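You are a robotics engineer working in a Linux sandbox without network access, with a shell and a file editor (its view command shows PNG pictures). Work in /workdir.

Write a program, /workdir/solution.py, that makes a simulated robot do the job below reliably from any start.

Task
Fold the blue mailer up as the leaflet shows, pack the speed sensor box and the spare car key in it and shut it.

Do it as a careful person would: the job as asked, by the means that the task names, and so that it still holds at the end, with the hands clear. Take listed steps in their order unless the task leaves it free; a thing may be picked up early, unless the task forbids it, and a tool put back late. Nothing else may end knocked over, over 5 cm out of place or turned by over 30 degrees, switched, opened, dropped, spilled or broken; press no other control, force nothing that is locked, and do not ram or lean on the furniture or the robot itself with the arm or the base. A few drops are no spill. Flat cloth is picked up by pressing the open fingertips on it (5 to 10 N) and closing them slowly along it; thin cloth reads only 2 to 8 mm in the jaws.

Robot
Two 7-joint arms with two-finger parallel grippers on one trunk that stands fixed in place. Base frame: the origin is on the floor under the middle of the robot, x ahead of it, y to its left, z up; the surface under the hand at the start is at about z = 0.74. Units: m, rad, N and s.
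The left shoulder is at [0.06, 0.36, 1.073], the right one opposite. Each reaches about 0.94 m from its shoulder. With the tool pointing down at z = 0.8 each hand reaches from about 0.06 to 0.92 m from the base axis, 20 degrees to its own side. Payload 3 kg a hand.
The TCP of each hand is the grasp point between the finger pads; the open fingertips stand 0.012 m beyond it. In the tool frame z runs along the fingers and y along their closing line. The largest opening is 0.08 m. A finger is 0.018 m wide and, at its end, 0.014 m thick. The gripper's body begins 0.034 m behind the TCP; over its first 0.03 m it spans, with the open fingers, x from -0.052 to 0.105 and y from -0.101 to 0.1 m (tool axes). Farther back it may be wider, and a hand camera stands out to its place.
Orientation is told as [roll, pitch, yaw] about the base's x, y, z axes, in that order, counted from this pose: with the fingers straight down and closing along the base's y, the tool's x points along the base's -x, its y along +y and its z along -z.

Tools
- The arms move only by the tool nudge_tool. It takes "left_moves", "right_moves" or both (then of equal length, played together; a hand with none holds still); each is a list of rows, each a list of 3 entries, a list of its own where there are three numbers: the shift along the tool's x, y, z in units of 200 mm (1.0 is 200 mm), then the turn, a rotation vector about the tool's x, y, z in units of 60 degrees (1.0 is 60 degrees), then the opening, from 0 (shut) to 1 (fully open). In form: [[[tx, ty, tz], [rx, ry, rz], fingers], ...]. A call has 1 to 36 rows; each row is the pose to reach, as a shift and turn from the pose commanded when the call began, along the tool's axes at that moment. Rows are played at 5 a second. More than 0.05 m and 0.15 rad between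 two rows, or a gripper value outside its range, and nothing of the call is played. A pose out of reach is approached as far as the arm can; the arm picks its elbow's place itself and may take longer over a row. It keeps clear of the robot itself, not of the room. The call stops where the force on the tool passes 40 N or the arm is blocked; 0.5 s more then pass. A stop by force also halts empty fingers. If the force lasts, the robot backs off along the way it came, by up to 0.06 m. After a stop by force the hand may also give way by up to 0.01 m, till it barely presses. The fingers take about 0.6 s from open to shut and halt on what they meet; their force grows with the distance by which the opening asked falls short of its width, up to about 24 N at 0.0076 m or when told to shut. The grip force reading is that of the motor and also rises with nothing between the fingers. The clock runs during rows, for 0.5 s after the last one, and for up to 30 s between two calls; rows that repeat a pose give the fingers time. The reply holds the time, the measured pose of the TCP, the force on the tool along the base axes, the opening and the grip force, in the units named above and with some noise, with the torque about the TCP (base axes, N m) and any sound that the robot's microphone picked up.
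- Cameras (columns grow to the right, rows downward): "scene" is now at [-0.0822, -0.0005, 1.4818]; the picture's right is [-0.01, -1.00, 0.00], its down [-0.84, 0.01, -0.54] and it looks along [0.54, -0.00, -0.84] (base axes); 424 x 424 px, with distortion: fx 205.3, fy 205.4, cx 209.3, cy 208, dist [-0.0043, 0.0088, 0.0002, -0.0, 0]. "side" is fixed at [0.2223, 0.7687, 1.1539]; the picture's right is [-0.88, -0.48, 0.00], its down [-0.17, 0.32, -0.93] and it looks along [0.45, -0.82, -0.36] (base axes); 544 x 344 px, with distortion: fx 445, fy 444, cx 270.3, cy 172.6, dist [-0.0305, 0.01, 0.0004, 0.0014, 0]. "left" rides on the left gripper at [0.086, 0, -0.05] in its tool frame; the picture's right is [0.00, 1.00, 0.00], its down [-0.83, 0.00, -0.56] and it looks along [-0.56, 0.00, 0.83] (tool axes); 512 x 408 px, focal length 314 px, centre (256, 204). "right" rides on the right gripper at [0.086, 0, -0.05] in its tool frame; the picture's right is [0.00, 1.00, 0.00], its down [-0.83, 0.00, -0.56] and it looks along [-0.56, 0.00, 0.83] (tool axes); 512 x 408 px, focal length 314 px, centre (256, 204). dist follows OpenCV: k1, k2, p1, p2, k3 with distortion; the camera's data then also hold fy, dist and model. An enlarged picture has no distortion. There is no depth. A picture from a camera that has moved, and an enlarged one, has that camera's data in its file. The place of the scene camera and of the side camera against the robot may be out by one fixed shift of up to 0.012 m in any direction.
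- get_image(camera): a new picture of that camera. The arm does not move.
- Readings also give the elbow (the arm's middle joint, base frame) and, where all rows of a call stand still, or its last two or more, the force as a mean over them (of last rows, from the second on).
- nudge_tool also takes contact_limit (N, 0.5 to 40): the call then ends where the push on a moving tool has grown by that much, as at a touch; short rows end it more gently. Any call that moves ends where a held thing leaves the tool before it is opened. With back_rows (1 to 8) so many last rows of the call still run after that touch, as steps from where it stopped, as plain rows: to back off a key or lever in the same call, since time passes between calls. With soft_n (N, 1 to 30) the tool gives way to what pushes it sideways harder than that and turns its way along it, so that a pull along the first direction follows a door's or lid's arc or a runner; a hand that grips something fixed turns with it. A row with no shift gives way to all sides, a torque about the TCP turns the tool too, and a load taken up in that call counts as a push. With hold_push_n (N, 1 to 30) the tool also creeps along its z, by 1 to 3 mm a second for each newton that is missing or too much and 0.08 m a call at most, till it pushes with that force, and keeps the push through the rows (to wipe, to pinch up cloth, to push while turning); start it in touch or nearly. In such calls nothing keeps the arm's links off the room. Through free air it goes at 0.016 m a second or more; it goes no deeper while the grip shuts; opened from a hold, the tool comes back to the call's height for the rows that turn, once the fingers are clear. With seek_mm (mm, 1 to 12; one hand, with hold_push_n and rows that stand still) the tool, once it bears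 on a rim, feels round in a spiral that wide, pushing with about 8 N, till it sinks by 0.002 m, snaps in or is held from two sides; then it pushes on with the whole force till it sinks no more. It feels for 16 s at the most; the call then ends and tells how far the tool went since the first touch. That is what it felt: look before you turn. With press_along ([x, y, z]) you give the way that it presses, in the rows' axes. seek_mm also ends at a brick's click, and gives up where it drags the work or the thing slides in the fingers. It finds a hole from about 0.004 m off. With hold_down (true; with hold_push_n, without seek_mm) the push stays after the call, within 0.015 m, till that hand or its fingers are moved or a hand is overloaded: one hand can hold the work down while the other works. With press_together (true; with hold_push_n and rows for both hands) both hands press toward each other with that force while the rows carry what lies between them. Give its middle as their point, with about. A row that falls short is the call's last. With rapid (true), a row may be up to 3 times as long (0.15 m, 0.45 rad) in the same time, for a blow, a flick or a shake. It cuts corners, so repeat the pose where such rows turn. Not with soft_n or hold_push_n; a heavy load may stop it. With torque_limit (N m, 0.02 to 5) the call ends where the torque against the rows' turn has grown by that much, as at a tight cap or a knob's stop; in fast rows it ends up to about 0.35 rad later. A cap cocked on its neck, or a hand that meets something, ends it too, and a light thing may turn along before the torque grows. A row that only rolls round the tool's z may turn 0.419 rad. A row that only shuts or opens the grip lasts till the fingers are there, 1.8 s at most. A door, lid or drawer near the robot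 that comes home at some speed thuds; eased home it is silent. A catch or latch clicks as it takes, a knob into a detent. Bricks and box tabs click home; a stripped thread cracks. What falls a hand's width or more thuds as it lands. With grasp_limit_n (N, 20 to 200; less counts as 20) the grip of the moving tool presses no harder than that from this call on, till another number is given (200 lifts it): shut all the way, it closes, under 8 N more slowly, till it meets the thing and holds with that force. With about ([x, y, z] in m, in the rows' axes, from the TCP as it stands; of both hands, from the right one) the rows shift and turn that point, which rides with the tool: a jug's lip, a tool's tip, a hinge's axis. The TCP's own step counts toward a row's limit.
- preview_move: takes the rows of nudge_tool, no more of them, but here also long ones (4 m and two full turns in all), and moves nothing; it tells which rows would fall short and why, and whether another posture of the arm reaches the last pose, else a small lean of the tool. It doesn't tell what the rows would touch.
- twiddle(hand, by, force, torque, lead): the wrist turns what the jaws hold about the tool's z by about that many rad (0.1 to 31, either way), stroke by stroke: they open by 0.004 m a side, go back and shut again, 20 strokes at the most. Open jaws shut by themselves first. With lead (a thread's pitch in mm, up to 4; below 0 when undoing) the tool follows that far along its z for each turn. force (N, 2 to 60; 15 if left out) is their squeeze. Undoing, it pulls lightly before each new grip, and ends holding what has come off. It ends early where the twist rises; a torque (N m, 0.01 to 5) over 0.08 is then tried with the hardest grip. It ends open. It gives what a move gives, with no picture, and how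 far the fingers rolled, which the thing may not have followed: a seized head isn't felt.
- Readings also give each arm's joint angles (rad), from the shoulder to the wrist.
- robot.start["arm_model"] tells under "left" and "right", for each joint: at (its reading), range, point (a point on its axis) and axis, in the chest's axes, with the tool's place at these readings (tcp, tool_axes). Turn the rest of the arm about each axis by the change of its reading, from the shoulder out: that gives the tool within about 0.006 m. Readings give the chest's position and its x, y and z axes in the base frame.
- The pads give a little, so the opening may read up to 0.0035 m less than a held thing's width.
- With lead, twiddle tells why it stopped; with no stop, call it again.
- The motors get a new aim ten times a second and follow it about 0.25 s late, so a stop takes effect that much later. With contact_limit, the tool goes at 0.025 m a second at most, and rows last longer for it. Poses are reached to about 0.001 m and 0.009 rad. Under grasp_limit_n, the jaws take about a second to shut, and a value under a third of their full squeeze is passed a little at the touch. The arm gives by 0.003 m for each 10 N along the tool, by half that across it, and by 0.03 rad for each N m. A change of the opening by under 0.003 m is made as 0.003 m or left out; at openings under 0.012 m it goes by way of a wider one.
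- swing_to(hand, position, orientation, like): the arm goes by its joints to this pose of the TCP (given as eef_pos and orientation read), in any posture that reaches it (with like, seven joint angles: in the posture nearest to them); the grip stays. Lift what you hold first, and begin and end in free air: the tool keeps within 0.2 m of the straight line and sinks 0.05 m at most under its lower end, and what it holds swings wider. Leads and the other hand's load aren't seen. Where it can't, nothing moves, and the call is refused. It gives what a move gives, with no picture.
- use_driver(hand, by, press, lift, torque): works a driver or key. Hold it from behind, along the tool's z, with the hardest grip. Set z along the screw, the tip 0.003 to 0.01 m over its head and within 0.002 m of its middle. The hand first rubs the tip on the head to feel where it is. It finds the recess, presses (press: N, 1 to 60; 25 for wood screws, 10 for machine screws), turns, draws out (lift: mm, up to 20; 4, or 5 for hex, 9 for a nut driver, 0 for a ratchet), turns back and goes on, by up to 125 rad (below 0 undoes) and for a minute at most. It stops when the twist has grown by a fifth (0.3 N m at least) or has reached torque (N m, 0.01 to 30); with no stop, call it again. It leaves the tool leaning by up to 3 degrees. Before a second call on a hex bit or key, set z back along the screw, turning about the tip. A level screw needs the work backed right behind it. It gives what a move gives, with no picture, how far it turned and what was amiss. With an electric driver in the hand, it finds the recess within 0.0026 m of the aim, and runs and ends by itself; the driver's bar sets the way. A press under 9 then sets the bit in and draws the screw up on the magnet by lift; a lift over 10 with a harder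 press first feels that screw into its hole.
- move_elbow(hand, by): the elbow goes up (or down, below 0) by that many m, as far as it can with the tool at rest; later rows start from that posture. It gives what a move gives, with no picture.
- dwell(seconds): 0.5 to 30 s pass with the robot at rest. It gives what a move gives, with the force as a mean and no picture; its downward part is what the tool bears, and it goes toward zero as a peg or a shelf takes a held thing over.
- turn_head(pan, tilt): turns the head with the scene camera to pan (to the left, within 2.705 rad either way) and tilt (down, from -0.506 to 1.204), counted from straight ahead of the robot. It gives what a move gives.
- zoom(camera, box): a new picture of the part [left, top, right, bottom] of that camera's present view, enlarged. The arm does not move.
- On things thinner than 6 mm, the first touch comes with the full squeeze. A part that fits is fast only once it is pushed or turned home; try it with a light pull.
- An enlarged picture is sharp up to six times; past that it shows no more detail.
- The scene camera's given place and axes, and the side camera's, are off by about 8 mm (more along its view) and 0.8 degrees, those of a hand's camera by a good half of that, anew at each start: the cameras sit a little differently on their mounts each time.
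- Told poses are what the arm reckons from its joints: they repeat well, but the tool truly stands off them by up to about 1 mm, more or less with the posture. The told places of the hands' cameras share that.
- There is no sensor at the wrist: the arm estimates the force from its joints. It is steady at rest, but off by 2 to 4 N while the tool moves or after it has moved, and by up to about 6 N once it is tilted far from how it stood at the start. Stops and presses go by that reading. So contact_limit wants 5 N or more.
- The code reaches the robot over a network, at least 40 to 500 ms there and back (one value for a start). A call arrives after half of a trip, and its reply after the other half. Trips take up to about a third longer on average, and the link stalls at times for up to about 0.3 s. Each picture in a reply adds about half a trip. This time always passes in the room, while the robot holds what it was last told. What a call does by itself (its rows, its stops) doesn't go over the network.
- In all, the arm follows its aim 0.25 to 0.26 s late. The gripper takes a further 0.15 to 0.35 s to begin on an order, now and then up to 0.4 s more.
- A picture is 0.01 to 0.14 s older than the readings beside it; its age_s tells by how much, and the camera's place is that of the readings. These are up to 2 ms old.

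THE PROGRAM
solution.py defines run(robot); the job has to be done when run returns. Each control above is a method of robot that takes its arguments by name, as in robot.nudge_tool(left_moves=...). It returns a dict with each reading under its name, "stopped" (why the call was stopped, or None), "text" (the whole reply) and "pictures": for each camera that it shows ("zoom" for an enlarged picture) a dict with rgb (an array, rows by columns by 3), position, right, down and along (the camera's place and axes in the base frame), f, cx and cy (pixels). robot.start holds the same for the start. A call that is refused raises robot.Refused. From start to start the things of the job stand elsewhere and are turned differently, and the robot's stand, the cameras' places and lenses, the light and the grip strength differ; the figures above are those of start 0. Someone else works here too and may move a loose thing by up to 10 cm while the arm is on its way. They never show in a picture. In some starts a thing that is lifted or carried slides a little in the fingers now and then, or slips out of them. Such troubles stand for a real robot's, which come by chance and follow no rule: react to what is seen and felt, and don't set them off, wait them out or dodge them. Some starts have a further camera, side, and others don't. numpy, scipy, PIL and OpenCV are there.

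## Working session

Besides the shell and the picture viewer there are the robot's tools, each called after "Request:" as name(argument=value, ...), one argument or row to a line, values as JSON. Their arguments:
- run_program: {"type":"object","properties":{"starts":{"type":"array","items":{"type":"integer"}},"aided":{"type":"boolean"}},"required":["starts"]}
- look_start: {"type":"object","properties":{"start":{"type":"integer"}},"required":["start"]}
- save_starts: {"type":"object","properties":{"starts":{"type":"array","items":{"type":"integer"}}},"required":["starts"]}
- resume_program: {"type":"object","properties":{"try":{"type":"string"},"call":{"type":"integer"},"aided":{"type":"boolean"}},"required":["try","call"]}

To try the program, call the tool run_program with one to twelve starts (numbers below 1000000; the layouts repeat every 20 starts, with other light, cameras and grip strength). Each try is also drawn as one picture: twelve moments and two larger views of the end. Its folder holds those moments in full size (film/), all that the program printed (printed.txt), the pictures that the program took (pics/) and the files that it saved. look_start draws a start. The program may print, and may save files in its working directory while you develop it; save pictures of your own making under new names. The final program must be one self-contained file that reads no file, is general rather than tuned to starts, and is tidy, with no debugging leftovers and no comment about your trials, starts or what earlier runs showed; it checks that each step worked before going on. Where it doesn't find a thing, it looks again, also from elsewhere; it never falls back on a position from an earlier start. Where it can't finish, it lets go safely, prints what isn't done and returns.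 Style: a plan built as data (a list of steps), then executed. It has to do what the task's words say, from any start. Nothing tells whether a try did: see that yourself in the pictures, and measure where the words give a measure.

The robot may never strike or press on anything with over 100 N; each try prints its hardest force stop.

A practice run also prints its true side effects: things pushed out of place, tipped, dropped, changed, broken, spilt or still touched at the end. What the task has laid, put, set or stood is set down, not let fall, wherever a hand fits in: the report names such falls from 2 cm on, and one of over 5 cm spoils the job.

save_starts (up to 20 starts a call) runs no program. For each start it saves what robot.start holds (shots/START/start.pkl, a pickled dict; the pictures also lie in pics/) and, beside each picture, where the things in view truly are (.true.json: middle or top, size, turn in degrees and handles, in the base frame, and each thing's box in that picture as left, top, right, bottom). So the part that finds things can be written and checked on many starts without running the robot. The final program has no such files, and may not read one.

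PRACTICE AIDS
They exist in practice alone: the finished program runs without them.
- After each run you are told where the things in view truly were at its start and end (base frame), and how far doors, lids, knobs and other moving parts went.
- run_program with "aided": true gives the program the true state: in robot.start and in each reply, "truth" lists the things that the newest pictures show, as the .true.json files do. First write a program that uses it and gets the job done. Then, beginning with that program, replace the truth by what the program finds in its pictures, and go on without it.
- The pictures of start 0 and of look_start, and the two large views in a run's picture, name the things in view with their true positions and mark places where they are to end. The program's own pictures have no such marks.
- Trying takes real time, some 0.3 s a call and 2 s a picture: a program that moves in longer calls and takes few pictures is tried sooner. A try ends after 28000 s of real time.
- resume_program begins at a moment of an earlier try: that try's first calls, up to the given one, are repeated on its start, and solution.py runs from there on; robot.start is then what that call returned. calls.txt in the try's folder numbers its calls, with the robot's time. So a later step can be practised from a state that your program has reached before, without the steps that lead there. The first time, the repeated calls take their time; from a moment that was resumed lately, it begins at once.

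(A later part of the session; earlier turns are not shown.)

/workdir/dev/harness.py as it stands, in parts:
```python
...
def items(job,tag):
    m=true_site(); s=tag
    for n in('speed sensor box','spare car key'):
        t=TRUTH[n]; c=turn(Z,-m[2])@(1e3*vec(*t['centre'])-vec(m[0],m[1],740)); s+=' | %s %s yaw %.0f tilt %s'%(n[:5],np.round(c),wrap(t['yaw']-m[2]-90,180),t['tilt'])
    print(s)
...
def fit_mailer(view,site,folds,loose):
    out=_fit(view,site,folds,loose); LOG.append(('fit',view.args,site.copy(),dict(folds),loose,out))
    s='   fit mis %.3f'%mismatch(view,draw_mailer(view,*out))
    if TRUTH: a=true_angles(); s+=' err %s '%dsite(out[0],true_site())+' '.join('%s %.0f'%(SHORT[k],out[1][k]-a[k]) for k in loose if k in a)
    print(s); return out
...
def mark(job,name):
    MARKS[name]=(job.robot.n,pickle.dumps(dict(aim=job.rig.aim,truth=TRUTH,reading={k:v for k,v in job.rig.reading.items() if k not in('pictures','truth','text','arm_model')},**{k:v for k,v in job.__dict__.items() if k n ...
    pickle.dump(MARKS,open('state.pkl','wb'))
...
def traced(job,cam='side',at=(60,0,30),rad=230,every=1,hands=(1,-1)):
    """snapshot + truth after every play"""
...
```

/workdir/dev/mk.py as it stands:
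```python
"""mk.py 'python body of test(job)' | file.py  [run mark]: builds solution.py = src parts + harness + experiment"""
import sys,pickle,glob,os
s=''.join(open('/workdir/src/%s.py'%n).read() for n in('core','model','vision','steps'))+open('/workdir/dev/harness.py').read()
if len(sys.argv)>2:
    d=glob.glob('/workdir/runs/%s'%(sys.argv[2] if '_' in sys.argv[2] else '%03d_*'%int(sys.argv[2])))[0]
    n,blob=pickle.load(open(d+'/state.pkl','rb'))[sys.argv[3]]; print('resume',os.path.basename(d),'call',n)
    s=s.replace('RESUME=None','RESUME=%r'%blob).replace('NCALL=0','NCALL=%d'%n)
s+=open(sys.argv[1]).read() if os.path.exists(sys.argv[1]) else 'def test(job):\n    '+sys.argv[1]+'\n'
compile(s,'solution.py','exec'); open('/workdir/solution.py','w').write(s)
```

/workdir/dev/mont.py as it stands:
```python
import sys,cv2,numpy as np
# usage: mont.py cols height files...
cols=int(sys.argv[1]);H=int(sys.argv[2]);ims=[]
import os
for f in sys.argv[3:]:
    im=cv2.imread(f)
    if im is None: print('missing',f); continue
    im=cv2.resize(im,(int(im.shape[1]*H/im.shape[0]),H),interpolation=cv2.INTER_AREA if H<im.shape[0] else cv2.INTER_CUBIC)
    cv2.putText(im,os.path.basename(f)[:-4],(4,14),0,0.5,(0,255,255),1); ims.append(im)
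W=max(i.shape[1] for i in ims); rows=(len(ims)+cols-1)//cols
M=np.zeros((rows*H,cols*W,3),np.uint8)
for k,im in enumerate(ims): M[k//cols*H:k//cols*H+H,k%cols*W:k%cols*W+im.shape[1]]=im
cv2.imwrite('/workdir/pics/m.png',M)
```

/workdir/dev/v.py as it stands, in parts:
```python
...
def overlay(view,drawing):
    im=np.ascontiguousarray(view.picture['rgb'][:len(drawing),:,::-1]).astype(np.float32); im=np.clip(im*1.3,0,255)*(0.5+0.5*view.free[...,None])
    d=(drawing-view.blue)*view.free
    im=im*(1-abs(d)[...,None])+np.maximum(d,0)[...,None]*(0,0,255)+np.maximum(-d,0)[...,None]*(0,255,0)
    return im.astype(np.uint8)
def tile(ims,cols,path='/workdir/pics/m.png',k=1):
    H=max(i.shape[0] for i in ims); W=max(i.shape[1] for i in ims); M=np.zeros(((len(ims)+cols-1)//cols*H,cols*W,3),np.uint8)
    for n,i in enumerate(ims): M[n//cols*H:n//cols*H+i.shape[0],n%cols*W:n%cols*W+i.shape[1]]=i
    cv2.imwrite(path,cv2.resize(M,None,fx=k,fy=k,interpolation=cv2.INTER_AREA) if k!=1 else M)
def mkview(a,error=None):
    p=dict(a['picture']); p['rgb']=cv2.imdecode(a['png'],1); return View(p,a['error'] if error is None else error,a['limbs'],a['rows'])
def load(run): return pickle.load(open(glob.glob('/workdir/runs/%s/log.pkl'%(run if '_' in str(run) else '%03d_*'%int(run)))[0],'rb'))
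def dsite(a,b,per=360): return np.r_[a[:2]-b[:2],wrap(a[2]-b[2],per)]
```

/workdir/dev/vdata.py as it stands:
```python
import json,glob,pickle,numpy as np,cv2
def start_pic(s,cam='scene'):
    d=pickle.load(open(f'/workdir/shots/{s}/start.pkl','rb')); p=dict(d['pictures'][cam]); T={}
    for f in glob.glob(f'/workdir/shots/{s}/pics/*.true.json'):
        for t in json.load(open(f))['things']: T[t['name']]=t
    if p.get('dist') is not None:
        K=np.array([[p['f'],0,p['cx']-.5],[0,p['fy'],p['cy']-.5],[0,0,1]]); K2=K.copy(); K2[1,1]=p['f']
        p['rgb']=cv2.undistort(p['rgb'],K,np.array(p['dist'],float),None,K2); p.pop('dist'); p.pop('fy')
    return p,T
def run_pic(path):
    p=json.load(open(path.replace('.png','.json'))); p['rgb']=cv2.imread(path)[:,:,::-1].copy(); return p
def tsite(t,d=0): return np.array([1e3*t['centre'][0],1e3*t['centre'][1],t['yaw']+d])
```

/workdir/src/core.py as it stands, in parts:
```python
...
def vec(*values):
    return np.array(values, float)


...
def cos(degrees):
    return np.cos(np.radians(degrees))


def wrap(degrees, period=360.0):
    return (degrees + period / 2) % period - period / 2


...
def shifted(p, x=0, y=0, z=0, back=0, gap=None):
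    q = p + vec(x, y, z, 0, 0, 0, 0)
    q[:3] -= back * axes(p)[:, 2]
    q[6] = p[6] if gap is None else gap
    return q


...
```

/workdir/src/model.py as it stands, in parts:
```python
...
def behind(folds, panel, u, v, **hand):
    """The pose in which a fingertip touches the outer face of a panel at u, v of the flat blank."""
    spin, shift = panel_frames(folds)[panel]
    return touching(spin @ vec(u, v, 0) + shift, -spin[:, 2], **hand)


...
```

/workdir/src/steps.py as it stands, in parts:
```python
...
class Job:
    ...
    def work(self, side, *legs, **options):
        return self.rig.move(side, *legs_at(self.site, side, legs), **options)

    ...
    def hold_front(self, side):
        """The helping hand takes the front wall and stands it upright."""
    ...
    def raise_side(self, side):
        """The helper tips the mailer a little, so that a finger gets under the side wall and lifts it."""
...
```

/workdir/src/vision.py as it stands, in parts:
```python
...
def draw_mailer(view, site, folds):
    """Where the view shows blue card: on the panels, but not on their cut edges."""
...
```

Request:
resume_program(
  try="058_start2",
  call=169,
  aided=true,
)

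```text
start 2: the program ran to its end; ended at 560 s after 63 calls; force stops 0; side effects: pp mailer front is still touched; picture: runs/060_start2/film.png
truly, at the start (base frame, m): blue mailer middle [0.603, -0.074, 0.741], turned 109.0 degrees; speed sensor box middle [0.507, 0.34, 0.75], turned 98.0 degrees; blue mailer inside top [0.599, -0.075, 0.743], turned 109.0 degrees; spare car key middle [0.63, -0.375, 0.748], turned -103.0 degrees; blue mailer left back ear middle [0.562, -0.201, 0.741], turned to 0.0 degrees (shut 90.0, open 0.0); blue mailer left inner wall middle [0.663, -0.25, 0.741], turned to -0.0 degrees (shut 90.0, open 0.0); blue mailer left wall top middle [0.652, -0.219, 0.741], turned to -0.0 degrees (shut 90.0, open 0.0); blue mailer left lid wing middle [0.481, -0.22, 0.741], turned to 0.0 degrees (shut 90.0, open 0.0); blue mailer right inner wall middle [0.543, 0.102, 0.741], turned to -0.0 degrees (shut 90.0, open 0.0); blue mailer left outer wall middle [0.641, -0.186, 0.741], turned to -0.0 degrees (shut 90.0, open 0.0); blue mailer right wall top middle [0.554, 0.071, 0.741], turned to -0.0 degrees (shut 90.0, open 0.0); blue mailer right outer wall middle [0.565, 0.039, 0.741], turned to -0.0 degrees (shut 90.0, open 0.0); blue mailer right back ear middle [0.492, 0.002, 0.741], turned to 0.0 degrees (shut 90.0, open 0.0); blue mailer back wall middle [0.525, -0.1, 0.741], turned to -0.0 degrees (shut 90.0, open 0.0); blue mailer lid middle [0.449, -0.126, 0.741], turned to -0.0 degrees (shut 90.0, open 0.0); blue mailer left front ear middle [0.714, -0.15, 0.741], turned to -0.0 degrees (shut 90.0, open 0.0)
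truly, at the end (base frame, m): blue mailer middle [0.585, -0.002, 0.742], turned -90.0 degrees; speed sensor box middle [0.625, 0.44, 0.75], turned -180.0 degrees; blue mailer inside top [0.589, -0.002, 0.743], turned -90.0 degrees; spare car key middle [0.505, -0.441, 0.748], turned -90.0 degrees; blue mailer front wall middle [0.533, -0.002, 0.772], turned to 89.8 degrees (shut 90.0, open 0.0); blue mailer right wall top middle [0.585, -0.087, 0.803], turned to 80.7 degrees (shut 90.0, open 0.0); blue mailer right outer wall middle [0.585, -0.09, 0.772], turned to 89.6 degrees (shut 90.0, open 0.0); blue mailer back wall middle [0.637, -0.002, 0.772], turned to 88.8 degrees (shut 90.0, open 0.0); blue mailer lid middle [0.639, -0.002, 0.853], turned to -0.1 degrees (shut 90.0, open 0.0); blue mailer right lid wing middle [0.639, -0.101, 0.853], turned to -1.4 degrees (shut 90.0, open 0.0); blue mailer left front ear middle [0.556, 0.083, 0.771], turned to 91.2 degrees (shut 90.0, open 0.0); blue mailer left inner wall middle [0.585, 0.174, 0.785], turned to -0.5 degrees (shut 90.0, open 0.0); blue mailer left lid wing middle [0.639, 0.098, 0.853], turned to -1.1 degrees (shut 90.0, open 0.0); blue mailer left wall top middle [0.585, 0.144, 0.771], turned to -0.9 degrees (shut 90.0, open 0.0); blue mailer left outer wall middle [0.585, 0.114, 0.755], turned to 26.9 degrees (shut 90.0, open 0.0); blue mailer tuck flap middle [0.64, -0.002, 0.929], turned to 0.8 degrees (shut 90.0, open 0.0)
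truly, parts that move: blue mailer left back ear turns from 90 (shut) to 0 (open) degrees: 0 at the start, 0 to 87.6 on the way, 87.5 at the end; blue mailer left inner wall turns from 90 (shut) to 0 (open) degrees: -0 at the start, -0.5 to 4.7 on the way, -0.5 at the end; blue mailer left wall top turns from 90 (shut) to 0 (open) degrees: -0 at the start, -0.9 to 5.4 on the way, -0.9 at the end; blue mailer left lid wing turns from 90 (shut) to 0 (open) degrees: 0 at the start, -1.2 to 0 on the way, -1.1 at the end; blue mailer right inner wall turns from 90 (shut) to 0 (open) degrees: -0 at the start, -0 to 101.4 on the way, 98.5 at the end; blue mailer left outer wall turns from 90 (shut) to 0 (open) degrees: -0 at the start, -0 to 37 on the way, 26.9 at the end; blue mailer right wall top turns from 90 (shut) to 0 (open) degrees: -0 at the start, -0.3 to 94.7 on the way, 80.7 at the end; blue mailer right outer wall turns from 90 (shut) to 0 (open) degrees: -0 at the start, -0 to 90 on the way, 89.6 at the end
   fit mis 0.000 err [ 1.6 -0.3 -0. ] back -1 front -1 bearL -0 bearR -3 fearL -1
   fit mis 0.000 err [ 1.7 -0.2 -0.4] back -1 front -1 bearL -0 bearR -0 fearL -1 fearR -0
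== 9 fold_ears t442 n185 front 88 back 70 fearL 91 bearL 88 fearR 93 bearR 86 | 582 -1 0 | j1 0.1 -0.0
   fit mis 0.000 err [ 1.7 -0.1 -0.4] back 0 front -1 bearL -0 bearR -0 fearL -1 fearR -1
== 10 stand_back t453 n189 front 88 back 86 fearL 91 bearL 88 fearR 93 bearR 86 | 582 -1 0 | j1 0.1 0.0
   [199] stopped: stopped in row 6 (right hand): the held thing left the tool; the commanded pose is now the measured one
   [200] heard: click
   fit mis 0.000 err [ 4.  -0.6 -0.3] bearL -0 fearL -1 outerR 1
== 11 fold_side t489 n204 fearL 91 bearL 87 | 581 -2 0 | j1 0.1 0.0
   fit mis 0.001 err [ 3.3 -0.4 -0.2] bearL -0 fearL -2
== 12 fold_side t559 n227 fearL 91 bearL 88 outerL 27 | 585 -2 0 | j1 0.3 0.1
HALT Trouble('the tab did not click into its slot')
   at [('steps', 1142), ('carry_out', 1063), ('fold_side', 908), ('lock_side', 953)]
halt t559 n228 fearL 91 bearL 88 outerL 27 | 585 -2 0 | j1 0.3 0.1 | lag [-0.3 -0.4  0.4] F [ 0. -0. -0.] gap 30.0
halt t559 n228 fearL 91 bearL 88 outerL 27 | 585 -2 0 | j1 0.3 0.1 | lag [0.6 0.5 2.7] F [ 2. -2.  4.] gap 2.9
marks 9:170 10:185 11:189 12:204 end:232
```

```bash
cd /workdir && cat runs/060_start2/printed.txt | tail -70
```

```text
   fit mis 0.000 err [ 1.6 -0.3 -0. ] back -1 front -1 bearL -0 bearR -3 fearL -1
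   fit mis 0.000 err [ 1.7 -0.2 -0.4] back -1 front -1 bearL -0 bearR -0 fearL -1 fearR -0
== 9 fold_ears t442 n185 front 88 back 70 fearL 91 bearL 88 fearR 93 bearR 86 | 582 -1 0 | j1 0.1 -0.0
   fit mis 0.000 err [ 1.7 -0.1 -0.4] back 0 front -1 bearL -0 bearR -0 fearL -1 fearR -1
== 10 stand_back t453 n189 front 88 back 86 fearL 91 bearL 88 fearR 93 bearR 86 | 582 -1 0 | j1 0.1 0.0
   [199] stopped: stopped in row 6 (right hand): the held thing left the tool; the commanded pose is now the measured one
   [200] heard: click
   fit mis 0.000 err [ 4.  -0.6 -0.3] bearL -0 fearL -1 outerR 1
== 11 fold_side t489 n204 fearL 91 bearL 87 | 581 -2 0 | j1 0.1 0.0
   fit mis 0.001 err [ 3.3 -0.4 -0.2] bearL -0 fearL -2
== 12 fold_side t559 n227 fearL 91 bearL 88 outerL 27 | 585 -2 0 | j1 0.3 0.1
HALT Trouble('the tab did not click into its slot')
   at [('steps', 1142), ('carry_out', 1063), ('fold_side', 908), ('lock_side', 953)]
halt t559 n228 fearL 91 bearL 88 outerL 27 | 585 -2 0 | j1 0.3 0.1 | lag [-0.3 -0.4  0.4] F [ 0. -0. -0.] gap 30.0
halt t559 n228 fearL 91 bearL 88 outerL 27 | 585 -2 0 | j1 0.3 0.1 | lag [0.6 0.5 2.7] F [ 2. -2.  4.] gap 2.9
marks 9:170 10:185 11:189 12:204 end:232
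```

```bash
cd /workdir && cat > dev/x31.py <<'EOF'
def test(job):
    job.hold_front(1)
    mark(job,'held'); print(job.site,job.anchor)
    traced(job,'side',(0,120,30),170)
    job.raise_side(1)
EOF
python3 dev/mk.py dev/x31.py 060_start2 12
```

```text
resume 060_start2 call 204
```

Request:
resume_program(
  try="060_start2",
  call=204,
  aided=true,
)

```text
start 2: the program ran to its end; ended at 517 s after 22 calls; force stops 0; side effects: pp mailer front is still touched; picture: runs/061_start2/film.png
truly, at the start (base frame, m): blue mailer middle [0.603, -0.074, 0.741], turned 109.0 degrees; speed sensor box middle [0.507, 0.34, 0.75], turned 98.0 degrees; blue mailer inside top [0.599, -0.075, 0.743], turned 109.0 degrees; spare car key middle [0.63, -0.375, 0.748], turned -103.0 degrees; blue mailer left back ear middle [0.562, -0.201, 0.741], turned to 0.0 degrees (shut 90.0, open 0.0); blue mailer left inner wall middle [0.663, -0.25, 0.741], turned to -0.0 degrees (shut 90.0, open 0.0); blue mailer left wall top middle [0.652, -0.219, 0.741], turned to -0.0 degrees (shut 90.0, open 0.0); blue mailer left lid wing middle [0.481, -0.22, 0.741], turned to 0.0 degrees (shut 90.0, open 0.0); blue mailer right inner wall middle [0.543, 0.102, 0.741], turned to -0.0 degrees (shut 90.0, open 0.0); blue mailer left outer wall middle [0.641, -0.186, 0.741], turned to -0.0 degrees (shut 90.0, open 0.0); blue mailer right wall top middle [0.554, 0.071, 0.741], turned to -0.0 degrees (shut 90.0, open 0.0); blue mailer right outer wall middle [0.565, 0.039, 0.741], turned to -0.0 degrees (shut 90.0, open 0.0); blue mailer right back ear middle [0.492, 0.002, 0.741], turned to 0.0 degrees (shut 90.0, open 0.0); blue mailer back wall middle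 [0.525, -0.1, 0.741], turned to -0.0 degrees (shut 90.0, open 0.0); blue mailer lid middle [0.449, -0.126, 0.741], turned to -0.0 degrees (shut 90.0, open 0.0); blue mailer left front ear middle [0.714, -0.15, 0.741], turned to -0.0 degrees (shut 90.0, open 0.0)
truly, at the end (base frame, m): blue mailer middle [0.585, -0.001, 0.743], turned -90.0 degrees; speed sensor box middle [0.625, 0.44, 0.75], turned -180.0 degrees; blue mailer inside top [0.589, -0.001, 0.745], turned -90.0 degrees; spare car key middle [0.505, -0.441, 0.748], turned -90.0 degrees; blue mailer left inner wall middle [0.583, 0.164, 0.803], turned to 1.4 degrees (shut 90.0, open 0.0); blue mailer front wall middle [0.532, -0.001, 0.772], turned to 89.9 degrees (shut 90.0, open 0.0); blue mailer right wall top middle [0.583, -0.086, 0.805], turned to 80.7 degrees (shut 90.0, open 0.0); blue mailer right outer wall middle [0.584, -0.09, 0.774], turned to 89.6 degrees (shut 90.0, open 0.0); blue mailer left wall top middle [0.584, 0.138, 0.782], turned to 1.3 degrees (shut 90.0, open 0.0); blue mailer back wall middle [0.636, -0.001, 0.776], turned to 88.7 degrees (shut 90.0, open 0.0); blue mailer left outer wall middle [0.584, 0.112, 0.762], turned to 37.2 degrees (shut 90.0, open 0.0); blue mailer left lid wing middle [0.636, 0.098, 0.856], turned to -1.1 degrees (shut 90.0, open 0.0); blue mailer right lid wing middle [0.636, -0.101, 0.856], turned to -1.4 degrees (shut 90.0, open 0.0); blue mailer lid middle [0.635, -0.001, 0.856], turned to 0.1 degrees (shut 90.0, open 0.0); blue mailer left front ear middle [0.555, 0.083, 0.771], turned to 91.2 degrees (shut 90.0, open 0.0); blue mailer tuck flap middle [0.634, -0.001, 0.933], turned to 0.8 degrees (shut 90.0, open 0.0)
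truly, parts that move: blue mailer left back ear turns from 90 (shut) to 0 (open) degrees: 0 at the start, 0 to 87.5 on the way, 87.4 at the end; blue mailer left inner wall turns from 90 (shut) to 0 (open) degrees: -0 at the start, -0 to 4.6 on the way, 1.4 at the end; blue mailer left wall top turns from 90 (shut) to 0 (open) degrees: -0 at the start, -0 to 5.3 on the way, 1.3 at the end; blue mailer left lid wing turns from 90 (shut) to 0 (open) degrees: 0 at the start, -1.2 to 0 on the way, -1.1 at the end; blue mailer right inner wall turns from 90 (shut) to 0 (open) degrees: -0 at the start, -0 to 101.4 on the way, 98.6 at the end; blue mailer left outer wall turns from 90 (shut) to 0 (open) degrees: -0 at the start, -0 to 37.2 on the way, 37.2 at the end; blue mailer right wall top turns from 90 (shut) to 0 (open) degrees: -0 at the start, -0.3 to 94.7 on the way, 80.7 at the end; blue mailer right outer wall turns from 90 (shut) to 0 (open) degrees: -0 at the start, -0 to 90 on the way, 89.6 at the end
   fit mis 0.001 err [ 3.3 -0.2 -0.1] bearL -1 fearL -1
[584.3  -2.2  -0.1] [584.3  -2.2  -0.1]
  t01 t505 n214 fearL 91 bearL 87 | 584 -1 0 | j1 -0.1 0.1 | lag [-0.   0.2 -0.6] F [-1.  2. -2.] gap 80.0
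  t02 t507 n217 fearL 91 bearL 87 | 584 -3 0 tilt8 | j1 -0.1 -0.2 | lag [-0.5 -0.2 -0.3] F [-1.  1. -2.] gap 80.0
  t03 t509 n220 fearL 91 bearL 87 | 584 -3 0 tilt8 | j1 -0.1 -0.2 | lag [ 0.2  0.6 -0.4] F [-1.  2. -2.] gap 80.0
  t04 t511 n223 fearL 91 bearL 87 outerL 10 topL 5 innerL 5 | 585 -1 0 tilt2 | j1 -0.1 0.0 | lag [ 0.3 -0.   2.9] F [ 0. -2.  6.] gap 2.9
  t05 t517 n226 fearL 91 bearL 87 outerL 37 | 585 -1 0 tilt2 | j1 -0.1 0.1 | lag [0.5 0.1 0.1] F [-1. -1. -1.] gap 80.0
marks held:211 end:226
```

```bash
cd /workdir && python3 dev/mont.py 3 330 runs/061_start2/t0[1-5].png runs/060_start2/halt_scene.png
```

```text
(no output)
```

View /workdir/pics/m.png

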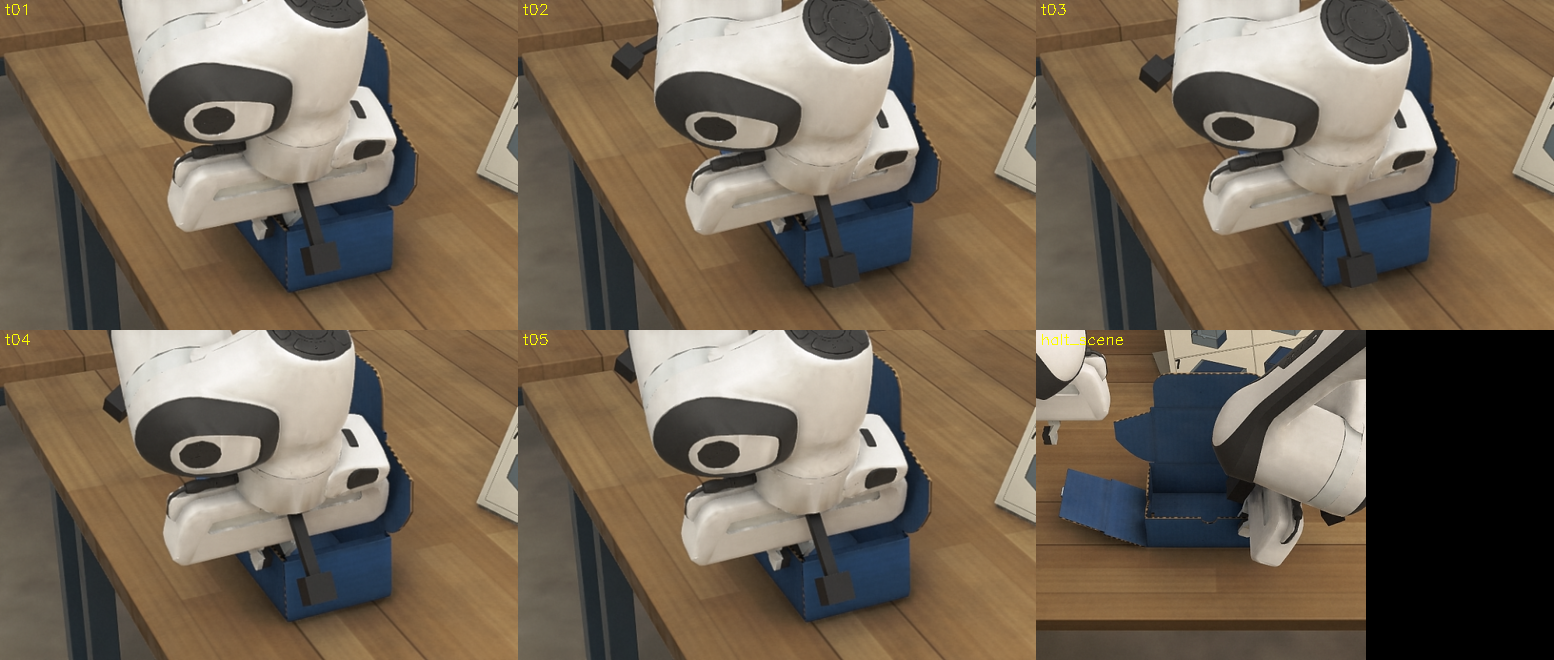

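```bash
cd /workdir && cat > dev/x32.py <<'EOF'
def test(job):
    self=job; side=1
    def chain(t):
        return {"left outer": min(t, 91), "left top": np.clip(t - 91, 0, 90), "left inner": np.clip(t - 181, 0, 89)}
    def roll(t):
        lean = np.interp(t, (181, 250), (22, 0))
        hand = dict(lean=(0, lean), finger=-1)
        shut = behind(chain(max(t, 181)), "left inner", -4, 196, **hand)
        return behind(chain(t), "left inner", -4, 196, gap=(92 - shut[1]) / cos(lean), **hand)
    traced(job,'scene',(0,160,60),130)
    print(job.rig.aim[1],roll(30),roll(50))
    self.work(side, shifted(roll(30), y=20, z=20))
    self.work(side,100, roll(30))
    for t in (40,50,60,75,95): self.work(side,60,roll(t))
EOF
python3 dev/mk.py dev/x32.py 061_start2 end
```

```text
resume 061_start2 call 226
```

Request:
resume_program(
  try="061_start2",
  call=226,
  aided=true,
)

```text
start 2: the program ran to its end; ended at 530 s after 22 calls; force stops 0; side effects: pp mailer front is still touched; picture: runs/062_start2/film.png
truly, at the start (base frame, m): blue mailer middle [0.603, -0.074, 0.741], turned 109.0 degrees; speed sensor box middle [0.507, 0.34, 0.75], turned 98.0 degrees; blue mailer inside top [0.599, -0.075, 0.743], turned 109.0 degrees; spare car key middle [0.63, -0.375, 0.748], turned -103.0 degrees; blue mailer left back ear middle [0.562, -0.201, 0.741], turned to 0.0 degrees (shut 90.0, open 0.0); blue mailer left inner wall middle [0.663, -0.25, 0.741], turned to -0.0 degrees (shut 90.0, open 0.0); blue mailer left wall top middle [0.652, -0.219, 0.741], turned to -0.0 degrees (shut 90.0, open 0.0); blue mailer left lid wing middle [0.481, -0.22, 0.741], turned to 0.0 degrees (shut 90.0, open 0.0); blue mailer right inner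 wall middle [0.543, 0.102, 0.741], turned to -0.0 degrees (shut 90.0, open 0.0); blue mailer left outer wall middle [0.641, -0.186, 0.741], turned to -0.0 degrees (shut 90.0, open 0.0); blue mailer right wall top middle [0.554, 0.071, 0.741], turned to -0.0 degrees (shut 90.0, open 0.0); blue mailer right outer wall middle [0.565, 0.039, 0.741], turned to -0.0 degrees (shut 90.0, open 0.0); blue mailer right back ear middle [0.492, 0.002, 0.741], turned to 0.0 degrees (shut 90.0, open 0.0); blue mailer back wall middle [0.525, -0.1, 0.741], turned to -0.0 degrees (shut 90.0, open 0.0); blue mailer lid middle [0.449, -0.126, 0.741], turned to -0.0 degrees (shut 90.0, open 0.0); blue mailer left front ear middle [0.714, -0.15, 0.741], turned to -0.0 degrees (shut 90.0, open 0.0)
truly, at the end (base frame, m): blue mailer middle [0.585, -0.002, 0.742], turned -90.0 degrees; speed sensor box middle [0.625, 0.44, 0.75], turned -180.0 degrees; blue mailer inside top [0.589, -0.002, 0.743], turned -90.0 degrees; spare car key middle [0.505, -0.441, 0.748], turned -90.0 degrees; blue mailer front wall middle [0.532, -0.002, 0.772], turned to 88.3 degrees (shut 90.0, open 0.0); blue mailer right wall top middle [0.584, -0.087, 0.803], turned to 80.7 degrees (shut 90.0, open 0.0); blue mailer left lid wing middle [0.638, 0.098, 0.853], turned to -1.1 degrees (shut 90.0, open 0.0); blue mailer right inner wall middle [0.585, -0.083, 0.774], turned to 98.5 degrees (shut 90.0, open 0.0); blue mailer right outer wall middle [0.585, -0.09, 0.773], turned to 89.6 degrees (shut 90.0, open 0.0); blue mailer left wall top middle [0.585, 0.144, 0.771], turned to -1.2 degrees (shut 90.0, open 0.0); blue mailer left inner wall middle [0.584, 0.174, 0.785], turned to -0.9 degrees (shut 90.0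, open 0.0); blue mailer left front ear middle [0.555, 0.083, 0.771], turned to 91.2 degrees (shut 90.0, open 0.0); blue mailer left back ear middle [0.614, 0.084, 0.772], turned to 87.5 degrees (shut 90.0, open 0.0); blue mailer left outer wall middle [0.585, 0.114, 0.756], turned to 27.0 degrees (shut 90.0, open 0.0); blue mailer right back ear middle [0.614, -0.087, 0.772], turned to 89.4 degrees (shut 90.0, open 0.0); blue mailer back wall middle [0.637, -0.002, 0.773], turned to 88.8 degrees (shut 90.0, open 0.0)
truly, parts that move: blue mailer left back ear turns from 90 (shut) to 0 (open) degrees: 0 at the start, 0 to 87.5 on the way, 87.5 at the end; blue mailer left inner wall turns from 90 (shut) to 0 (open) degrees: -0 at the start, -0.9 to 4.6 on the way, -0.9 at the end; blue mailer left wall top turns from 90 (shut) to 0 (open) degrees: -0 at the start, -1.3 to 0.1 on the way, -1.2 at the end; blue mailer left lid wing turns from 90 (shut) to 0 (open) degrees: 0 at the start, -1.1 to 0 on the way, -1.1 at the end; blue mailer right inner wall turns from 90 (shut) to 0 (open) degrees: -0 at the start, -0 to 98.6 on the way, 98.5 at the end; blue mailer left outer wall turns from 90 (shut) to 0 (open) degrees: -0 at the start, -0 to 37.2 on the way, 27 at the end; blue mailer right wall top turns from 90 (shut) to 0 (open) degrees: -0 at the start, -0 to 80.7 on the way, 80.7 at the end; blue mailer right outer wall turns from 90 (shut) to 0 (open) degrees: -0 at the start, -0 to 89.6 on the way, 89.6 at the end
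[564.5 189.6  93.6   0.   50.   -0.1  80. ] [ -4.  218.1  26.6   0.   22.    0.   49.7] [ -4.  195.7  61.1   0.   22.    0.   49.7]
  t01 t519 n230 fearL 91 bearL 88 outerL 26 | 585 -2 0 tilt1 | j1 0.1 0.1 | lag [ 0.4 -0.2  0.8] F [-1.  1. -1.] gap 50.0
  t02 t521 n233 fearL 91 bearL 88 outerL 18 | 585 -1 0 | j1 0.1 0.0 | lag [0.4 0.8 0.2] F [ 1.  1. -1.] gap 50.2
  t03 t523 n236 fearL 91 bearL 88 outerL 27 | 585 -1 0 | j1 0.2 0.1 | lag [-0.   0.  -0.8] F [0. 0. 0.] gap 50.2
  t04 t524 n239 fearL 91 bearL 88 outerL 27 | 585 -1 0 | j1 0.2 0.1 | lag [-0.   0.4  0.4] F [-0.  1. -2.] gap 50.2
  t05 t526 n242 fearL 91 bearL 88 outerL 27 | 585 -1 0 | j1 0.2 0.1 | lag [-0.   0.6 -0.3] F [-1.  2. -1.] gap 50.2
  t06 t527 n245 fearL 91 bearL 88 outerL 27 | 585 -1 0 | j1 0.3 0.1 | lag [-0.2  0.4  0.4] F [ 0.  2. -2.] gap 50.2
  t07 t529 n248 fearL 91 bearL 88 outerL 27 | 585 -2 0 | j1 0.3 0.1 | lag [-0.3 -0.1 -0.1] F [-0.  0. -0.] gap 50.2
marks end:248
```

```bash
cd /workdir && python3 dev/mont.py 4 330 runs/062_start2/t0[1-7].png
```

```text
(no output)
```

View /workdir/pics/m.png

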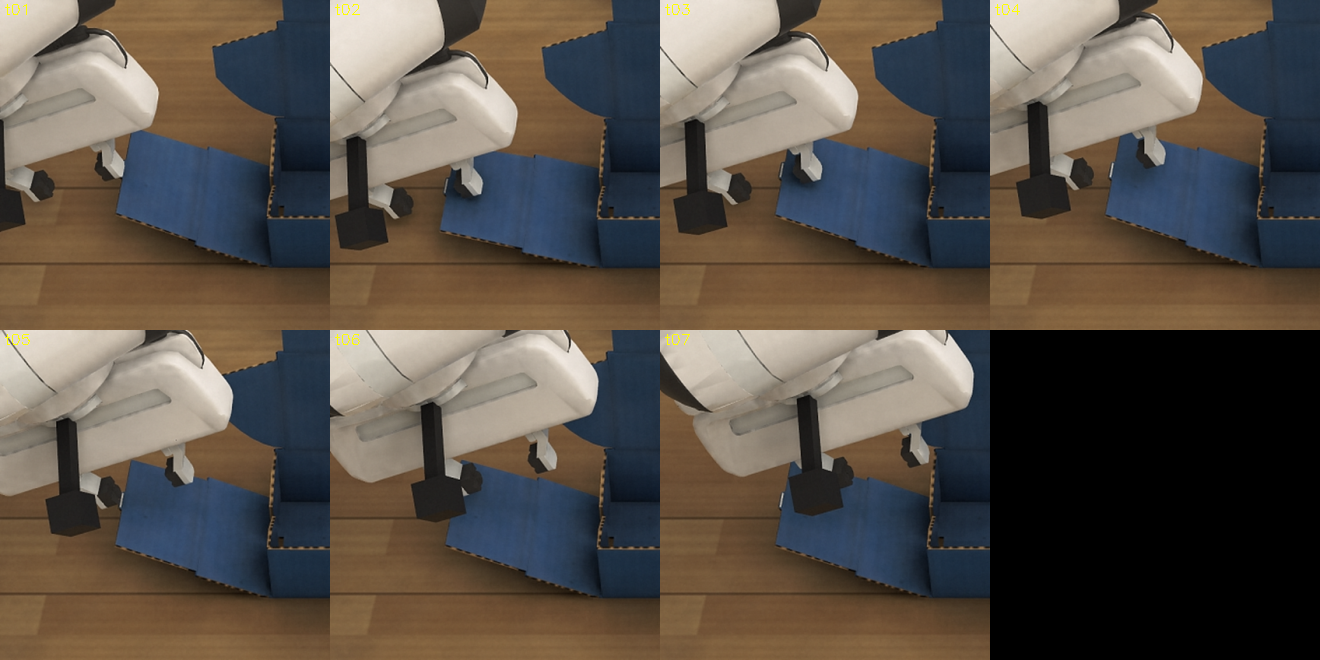

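```bash
cd /workdir && cat > /tmp/b.py <<'EOF'
exec(open('/workdir/dev/v.py').read())
L=[l for l in load('060_start2') if l[0]=='fit']
NAMES={'front':'front wall','back':'back wall','lid':'lid','flap':'tuck flap'}
for _n in('left','right'):
    for _p,_v in(('front ear','front ear'),('back ear','back ear'),('wing','lid wing'),('outer','outer wall'),('top','wall top'),('inner','inner wall')): NAMES[_n+' '+_p]=_n+' '+_v
ims=[]
for l in L[2:]:
    a=l[1]; T=a['truth']; v=mkview(a); m=T['blue mailer']; ts=vec(1e3*m['centre'][0],1e3*m['centre'][1],wrap(m['yaw']+90))
    tf={k:T[n]['now'] for k,n in NAMES.items() if n in T}
    print(ts,m['centre'],{k:round(x) for k,x in tf.items() if abs(x)>1})
    s,f=fit_mailer(v,ts,tf,{}); print(' true folds',dsite(s,ts))
    s,f=fit_mailer(v,ts,l[3],{'back':(),'lid':()}); print(' loose',dsite(s,ts),f['back'],f['lid'])
    s,f=fit_mailer(v,ts,l[3],{'back':()}); print(' loose back',dsite(s,ts),f['back'])
    ims.append(overlay(v,draw_mailer(v,ts,tf)))
tile(ims[:2],2,k=1.7)
EOF
python3 /tmp/b.py
```

```text
[582.  -1.   0.] [0.582, -0.001, 0.742] {'front': 88, 'back': 86, 'left front ear': 91, 'left back ear': 88, 'left wing': -1, 'right front ear': 93, 'right back ear': 86, 'right wing': -2}
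 true folds [ 1.6 -0.1 -0.5]
 loose [ 1.8 -0.2 -0.5] 83.10405652657273 4.450013538326953
 loose back [ 1.7 -0.2 -0.4] 86.14671100912881
[581.  -2.   0.] [0.581, -0.002, 0.742] {'front': 90, 'back': 88, 'left front ear': 91, 'left back ear': 87, 'left wing': -1, 'left top': 1, 'right front ear': 90, 'right back ear': 89, 'right wing': -1, 'right outer': 90, 'right top': 81, 'right inner': 99}
 true folds [ 2.2 -0.3 -0.5]
 loose [ 2.5 -0.3 -0.5] 88.17873399347752 0.7473850976669083
 loose back [ 2.4 -0.3 -0.5] 88.62738111850277
[581.  -2.   0.] [0.581, -0.002, 0.741] {'front': 90, 'back': 88, 'left front ear': 91, 'left back ear': 87, 'left wing': -1, 'left top': 1, 'right front ear': 90, 'right back ear': 89, 'right wing': -1, 'right outer': 90, 'right top': 81, 'right inner': 99}
 true folds [ 2.  -0.2 -0.3]
 loose [ 1.8 -0.2 -0.5] 85.58910227347744 4.38903156298906
 loose back [ 1.9 -0.3 -0.4] 88.56688159444255
```

View /workdir/pics/m.png

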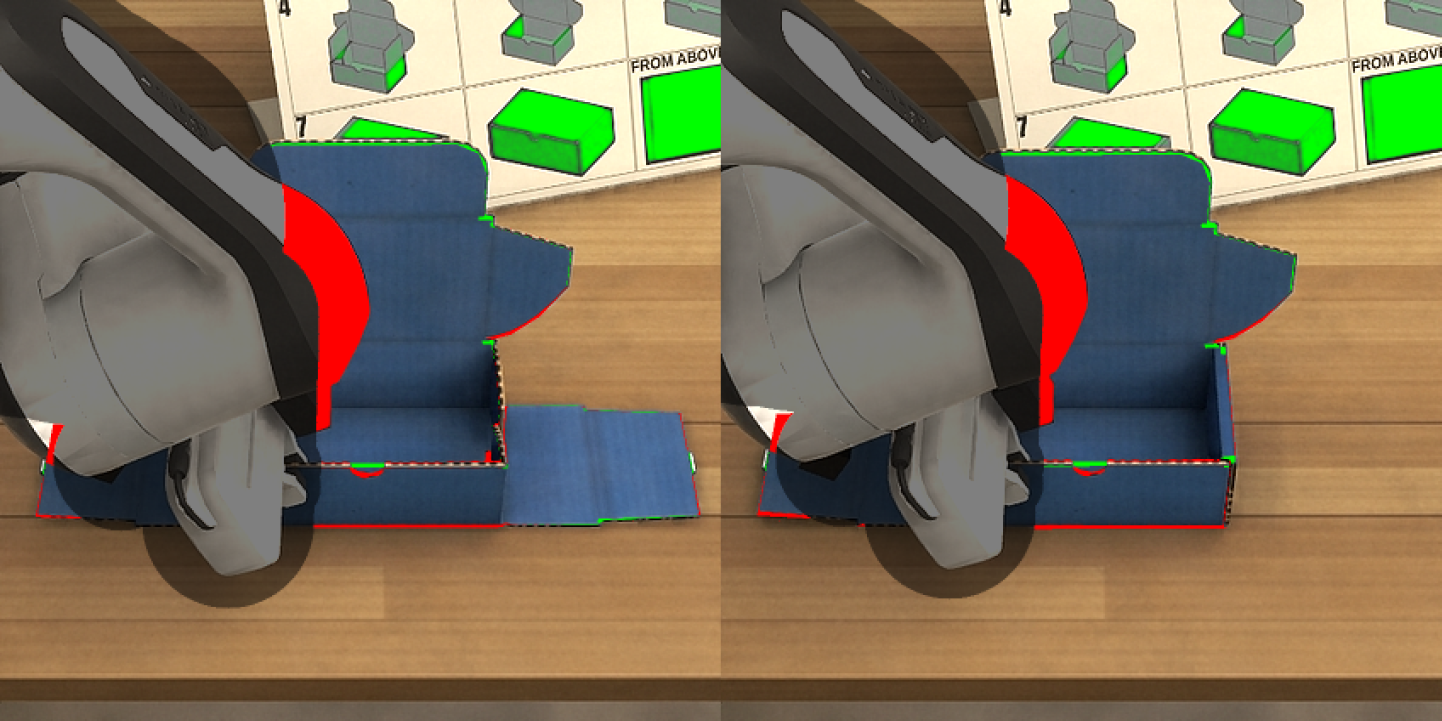

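```bash
cd /workdir && cat > /tmp/w.py <<'EOF'
import pickle,numpy as np
np.set_printoptions(precision=3,suppress=True,linewidth=200)
for n in (0,5):
  s=pickle.load(open('/workdir/shots/%d/start.pkl'%n,'rb'))
  for h in ('left','right'):
    m=s['arm_model'][h]
    A=np.array(m['tool_axes']); t=np.array(m['tcp'])
    if n==0: print(m.keys(),A)
    J=m['joints']
    for j in J[3:]:
        print(h,round(j['at'],3),'point',A@(np.array(j['point'])-t),'axis',A@np.array(j['axis']))
EOF
python3 /tmp/w.py
```

```text
dict_keys(['at', 'range', 'point', 'axis', 'slides', 'tcp', 'tool_axes']) [[-1.     0.001  0.   ]
 [ 0.001  1.     0.   ]
 [-0.     0.    -1.   ]]Traceback (most recent call last):
  File "/tmp/w.py", line 9, in <module>
    J=m['joints']
      ~^^^^^^^^^^
KeyError: 'joints'
```

```bash
cd /workdir && cat > /tmp/w.py <<'EOF'
import pickle,numpy as np
np.set_printoptions(precision=3,suppress=True,linewidth=200)
for n in (0,5):
  s=pickle.load(open('/workdir/shots/%d/start.pkl'%n,'rb'))
  for h in ('left','right'):
    m=s['arm_model'][h]
    A=np.array(m['tool_axes']); t=np.array(m['tcp'])
    for i in range(3,7):
        print(h,round(m['at'][i],3),'point',A@(np.array(m['point'][i])-t),'axis',A@np.array(m['axis'][i]))
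EOF
python3 /tmp/w.py
```

```text
left 2.402 point [ 0.424  0.089 -0.395] axis [-0.212  0.977 -0.012]
left 0.016 point [ 0.086  0.018 -0.207] axis [ 0.742  0.153 -0.653]
left 0.859 point [ 0.086  0.018 -0.207] axis [-0.202  0.979  0.   ]
left 0.203 point [ 0.  -0.  -0.1] axis [-0.  0. -1.]
right 2.099 point [ 0.428 -0.158 -0.343] axis [ 0.346  0.938 -0.003]
right -0.004 point [ 0.082 -0.031 -0.207] axis [-0.791  0.293  0.537]
right 1.004 point [ 0.082 -0.031 -0.207] axis [ 0.347  0.938 -0.   ]
right 0.355 point [ 0.   0.  -0.1] axis [-0. -0.  1.]
left 1.972 point [ 0.421  0.174 -0.346] axis [-0.376  0.927  0.014]
left -0.016 point [ 0.081  0.034 -0.207] axis [ 0.775  0.322 -0.544]
left 0.996 point [ 0.081  0.034 -0.207] axis [-0.384  0.923 -0.   ]
left 0.394 point [ 0.  -0.  -0.1] axis [-0. -0. -1.]
right 2.42 point [ 0.443 -0.022 -0.375] axis [0.059 0.998 0.015]
right 0.019 point [ 0.088 -0.004 -0.207] axis [-0.794  0.037  0.607]
right 0.918 point [ 0.088 -0.004 -0.207] axis [ 0.047  0.999 -0.   ]
right 0.047 point [-0.   0.  -0.1] axis [0. 0. 1.]
```

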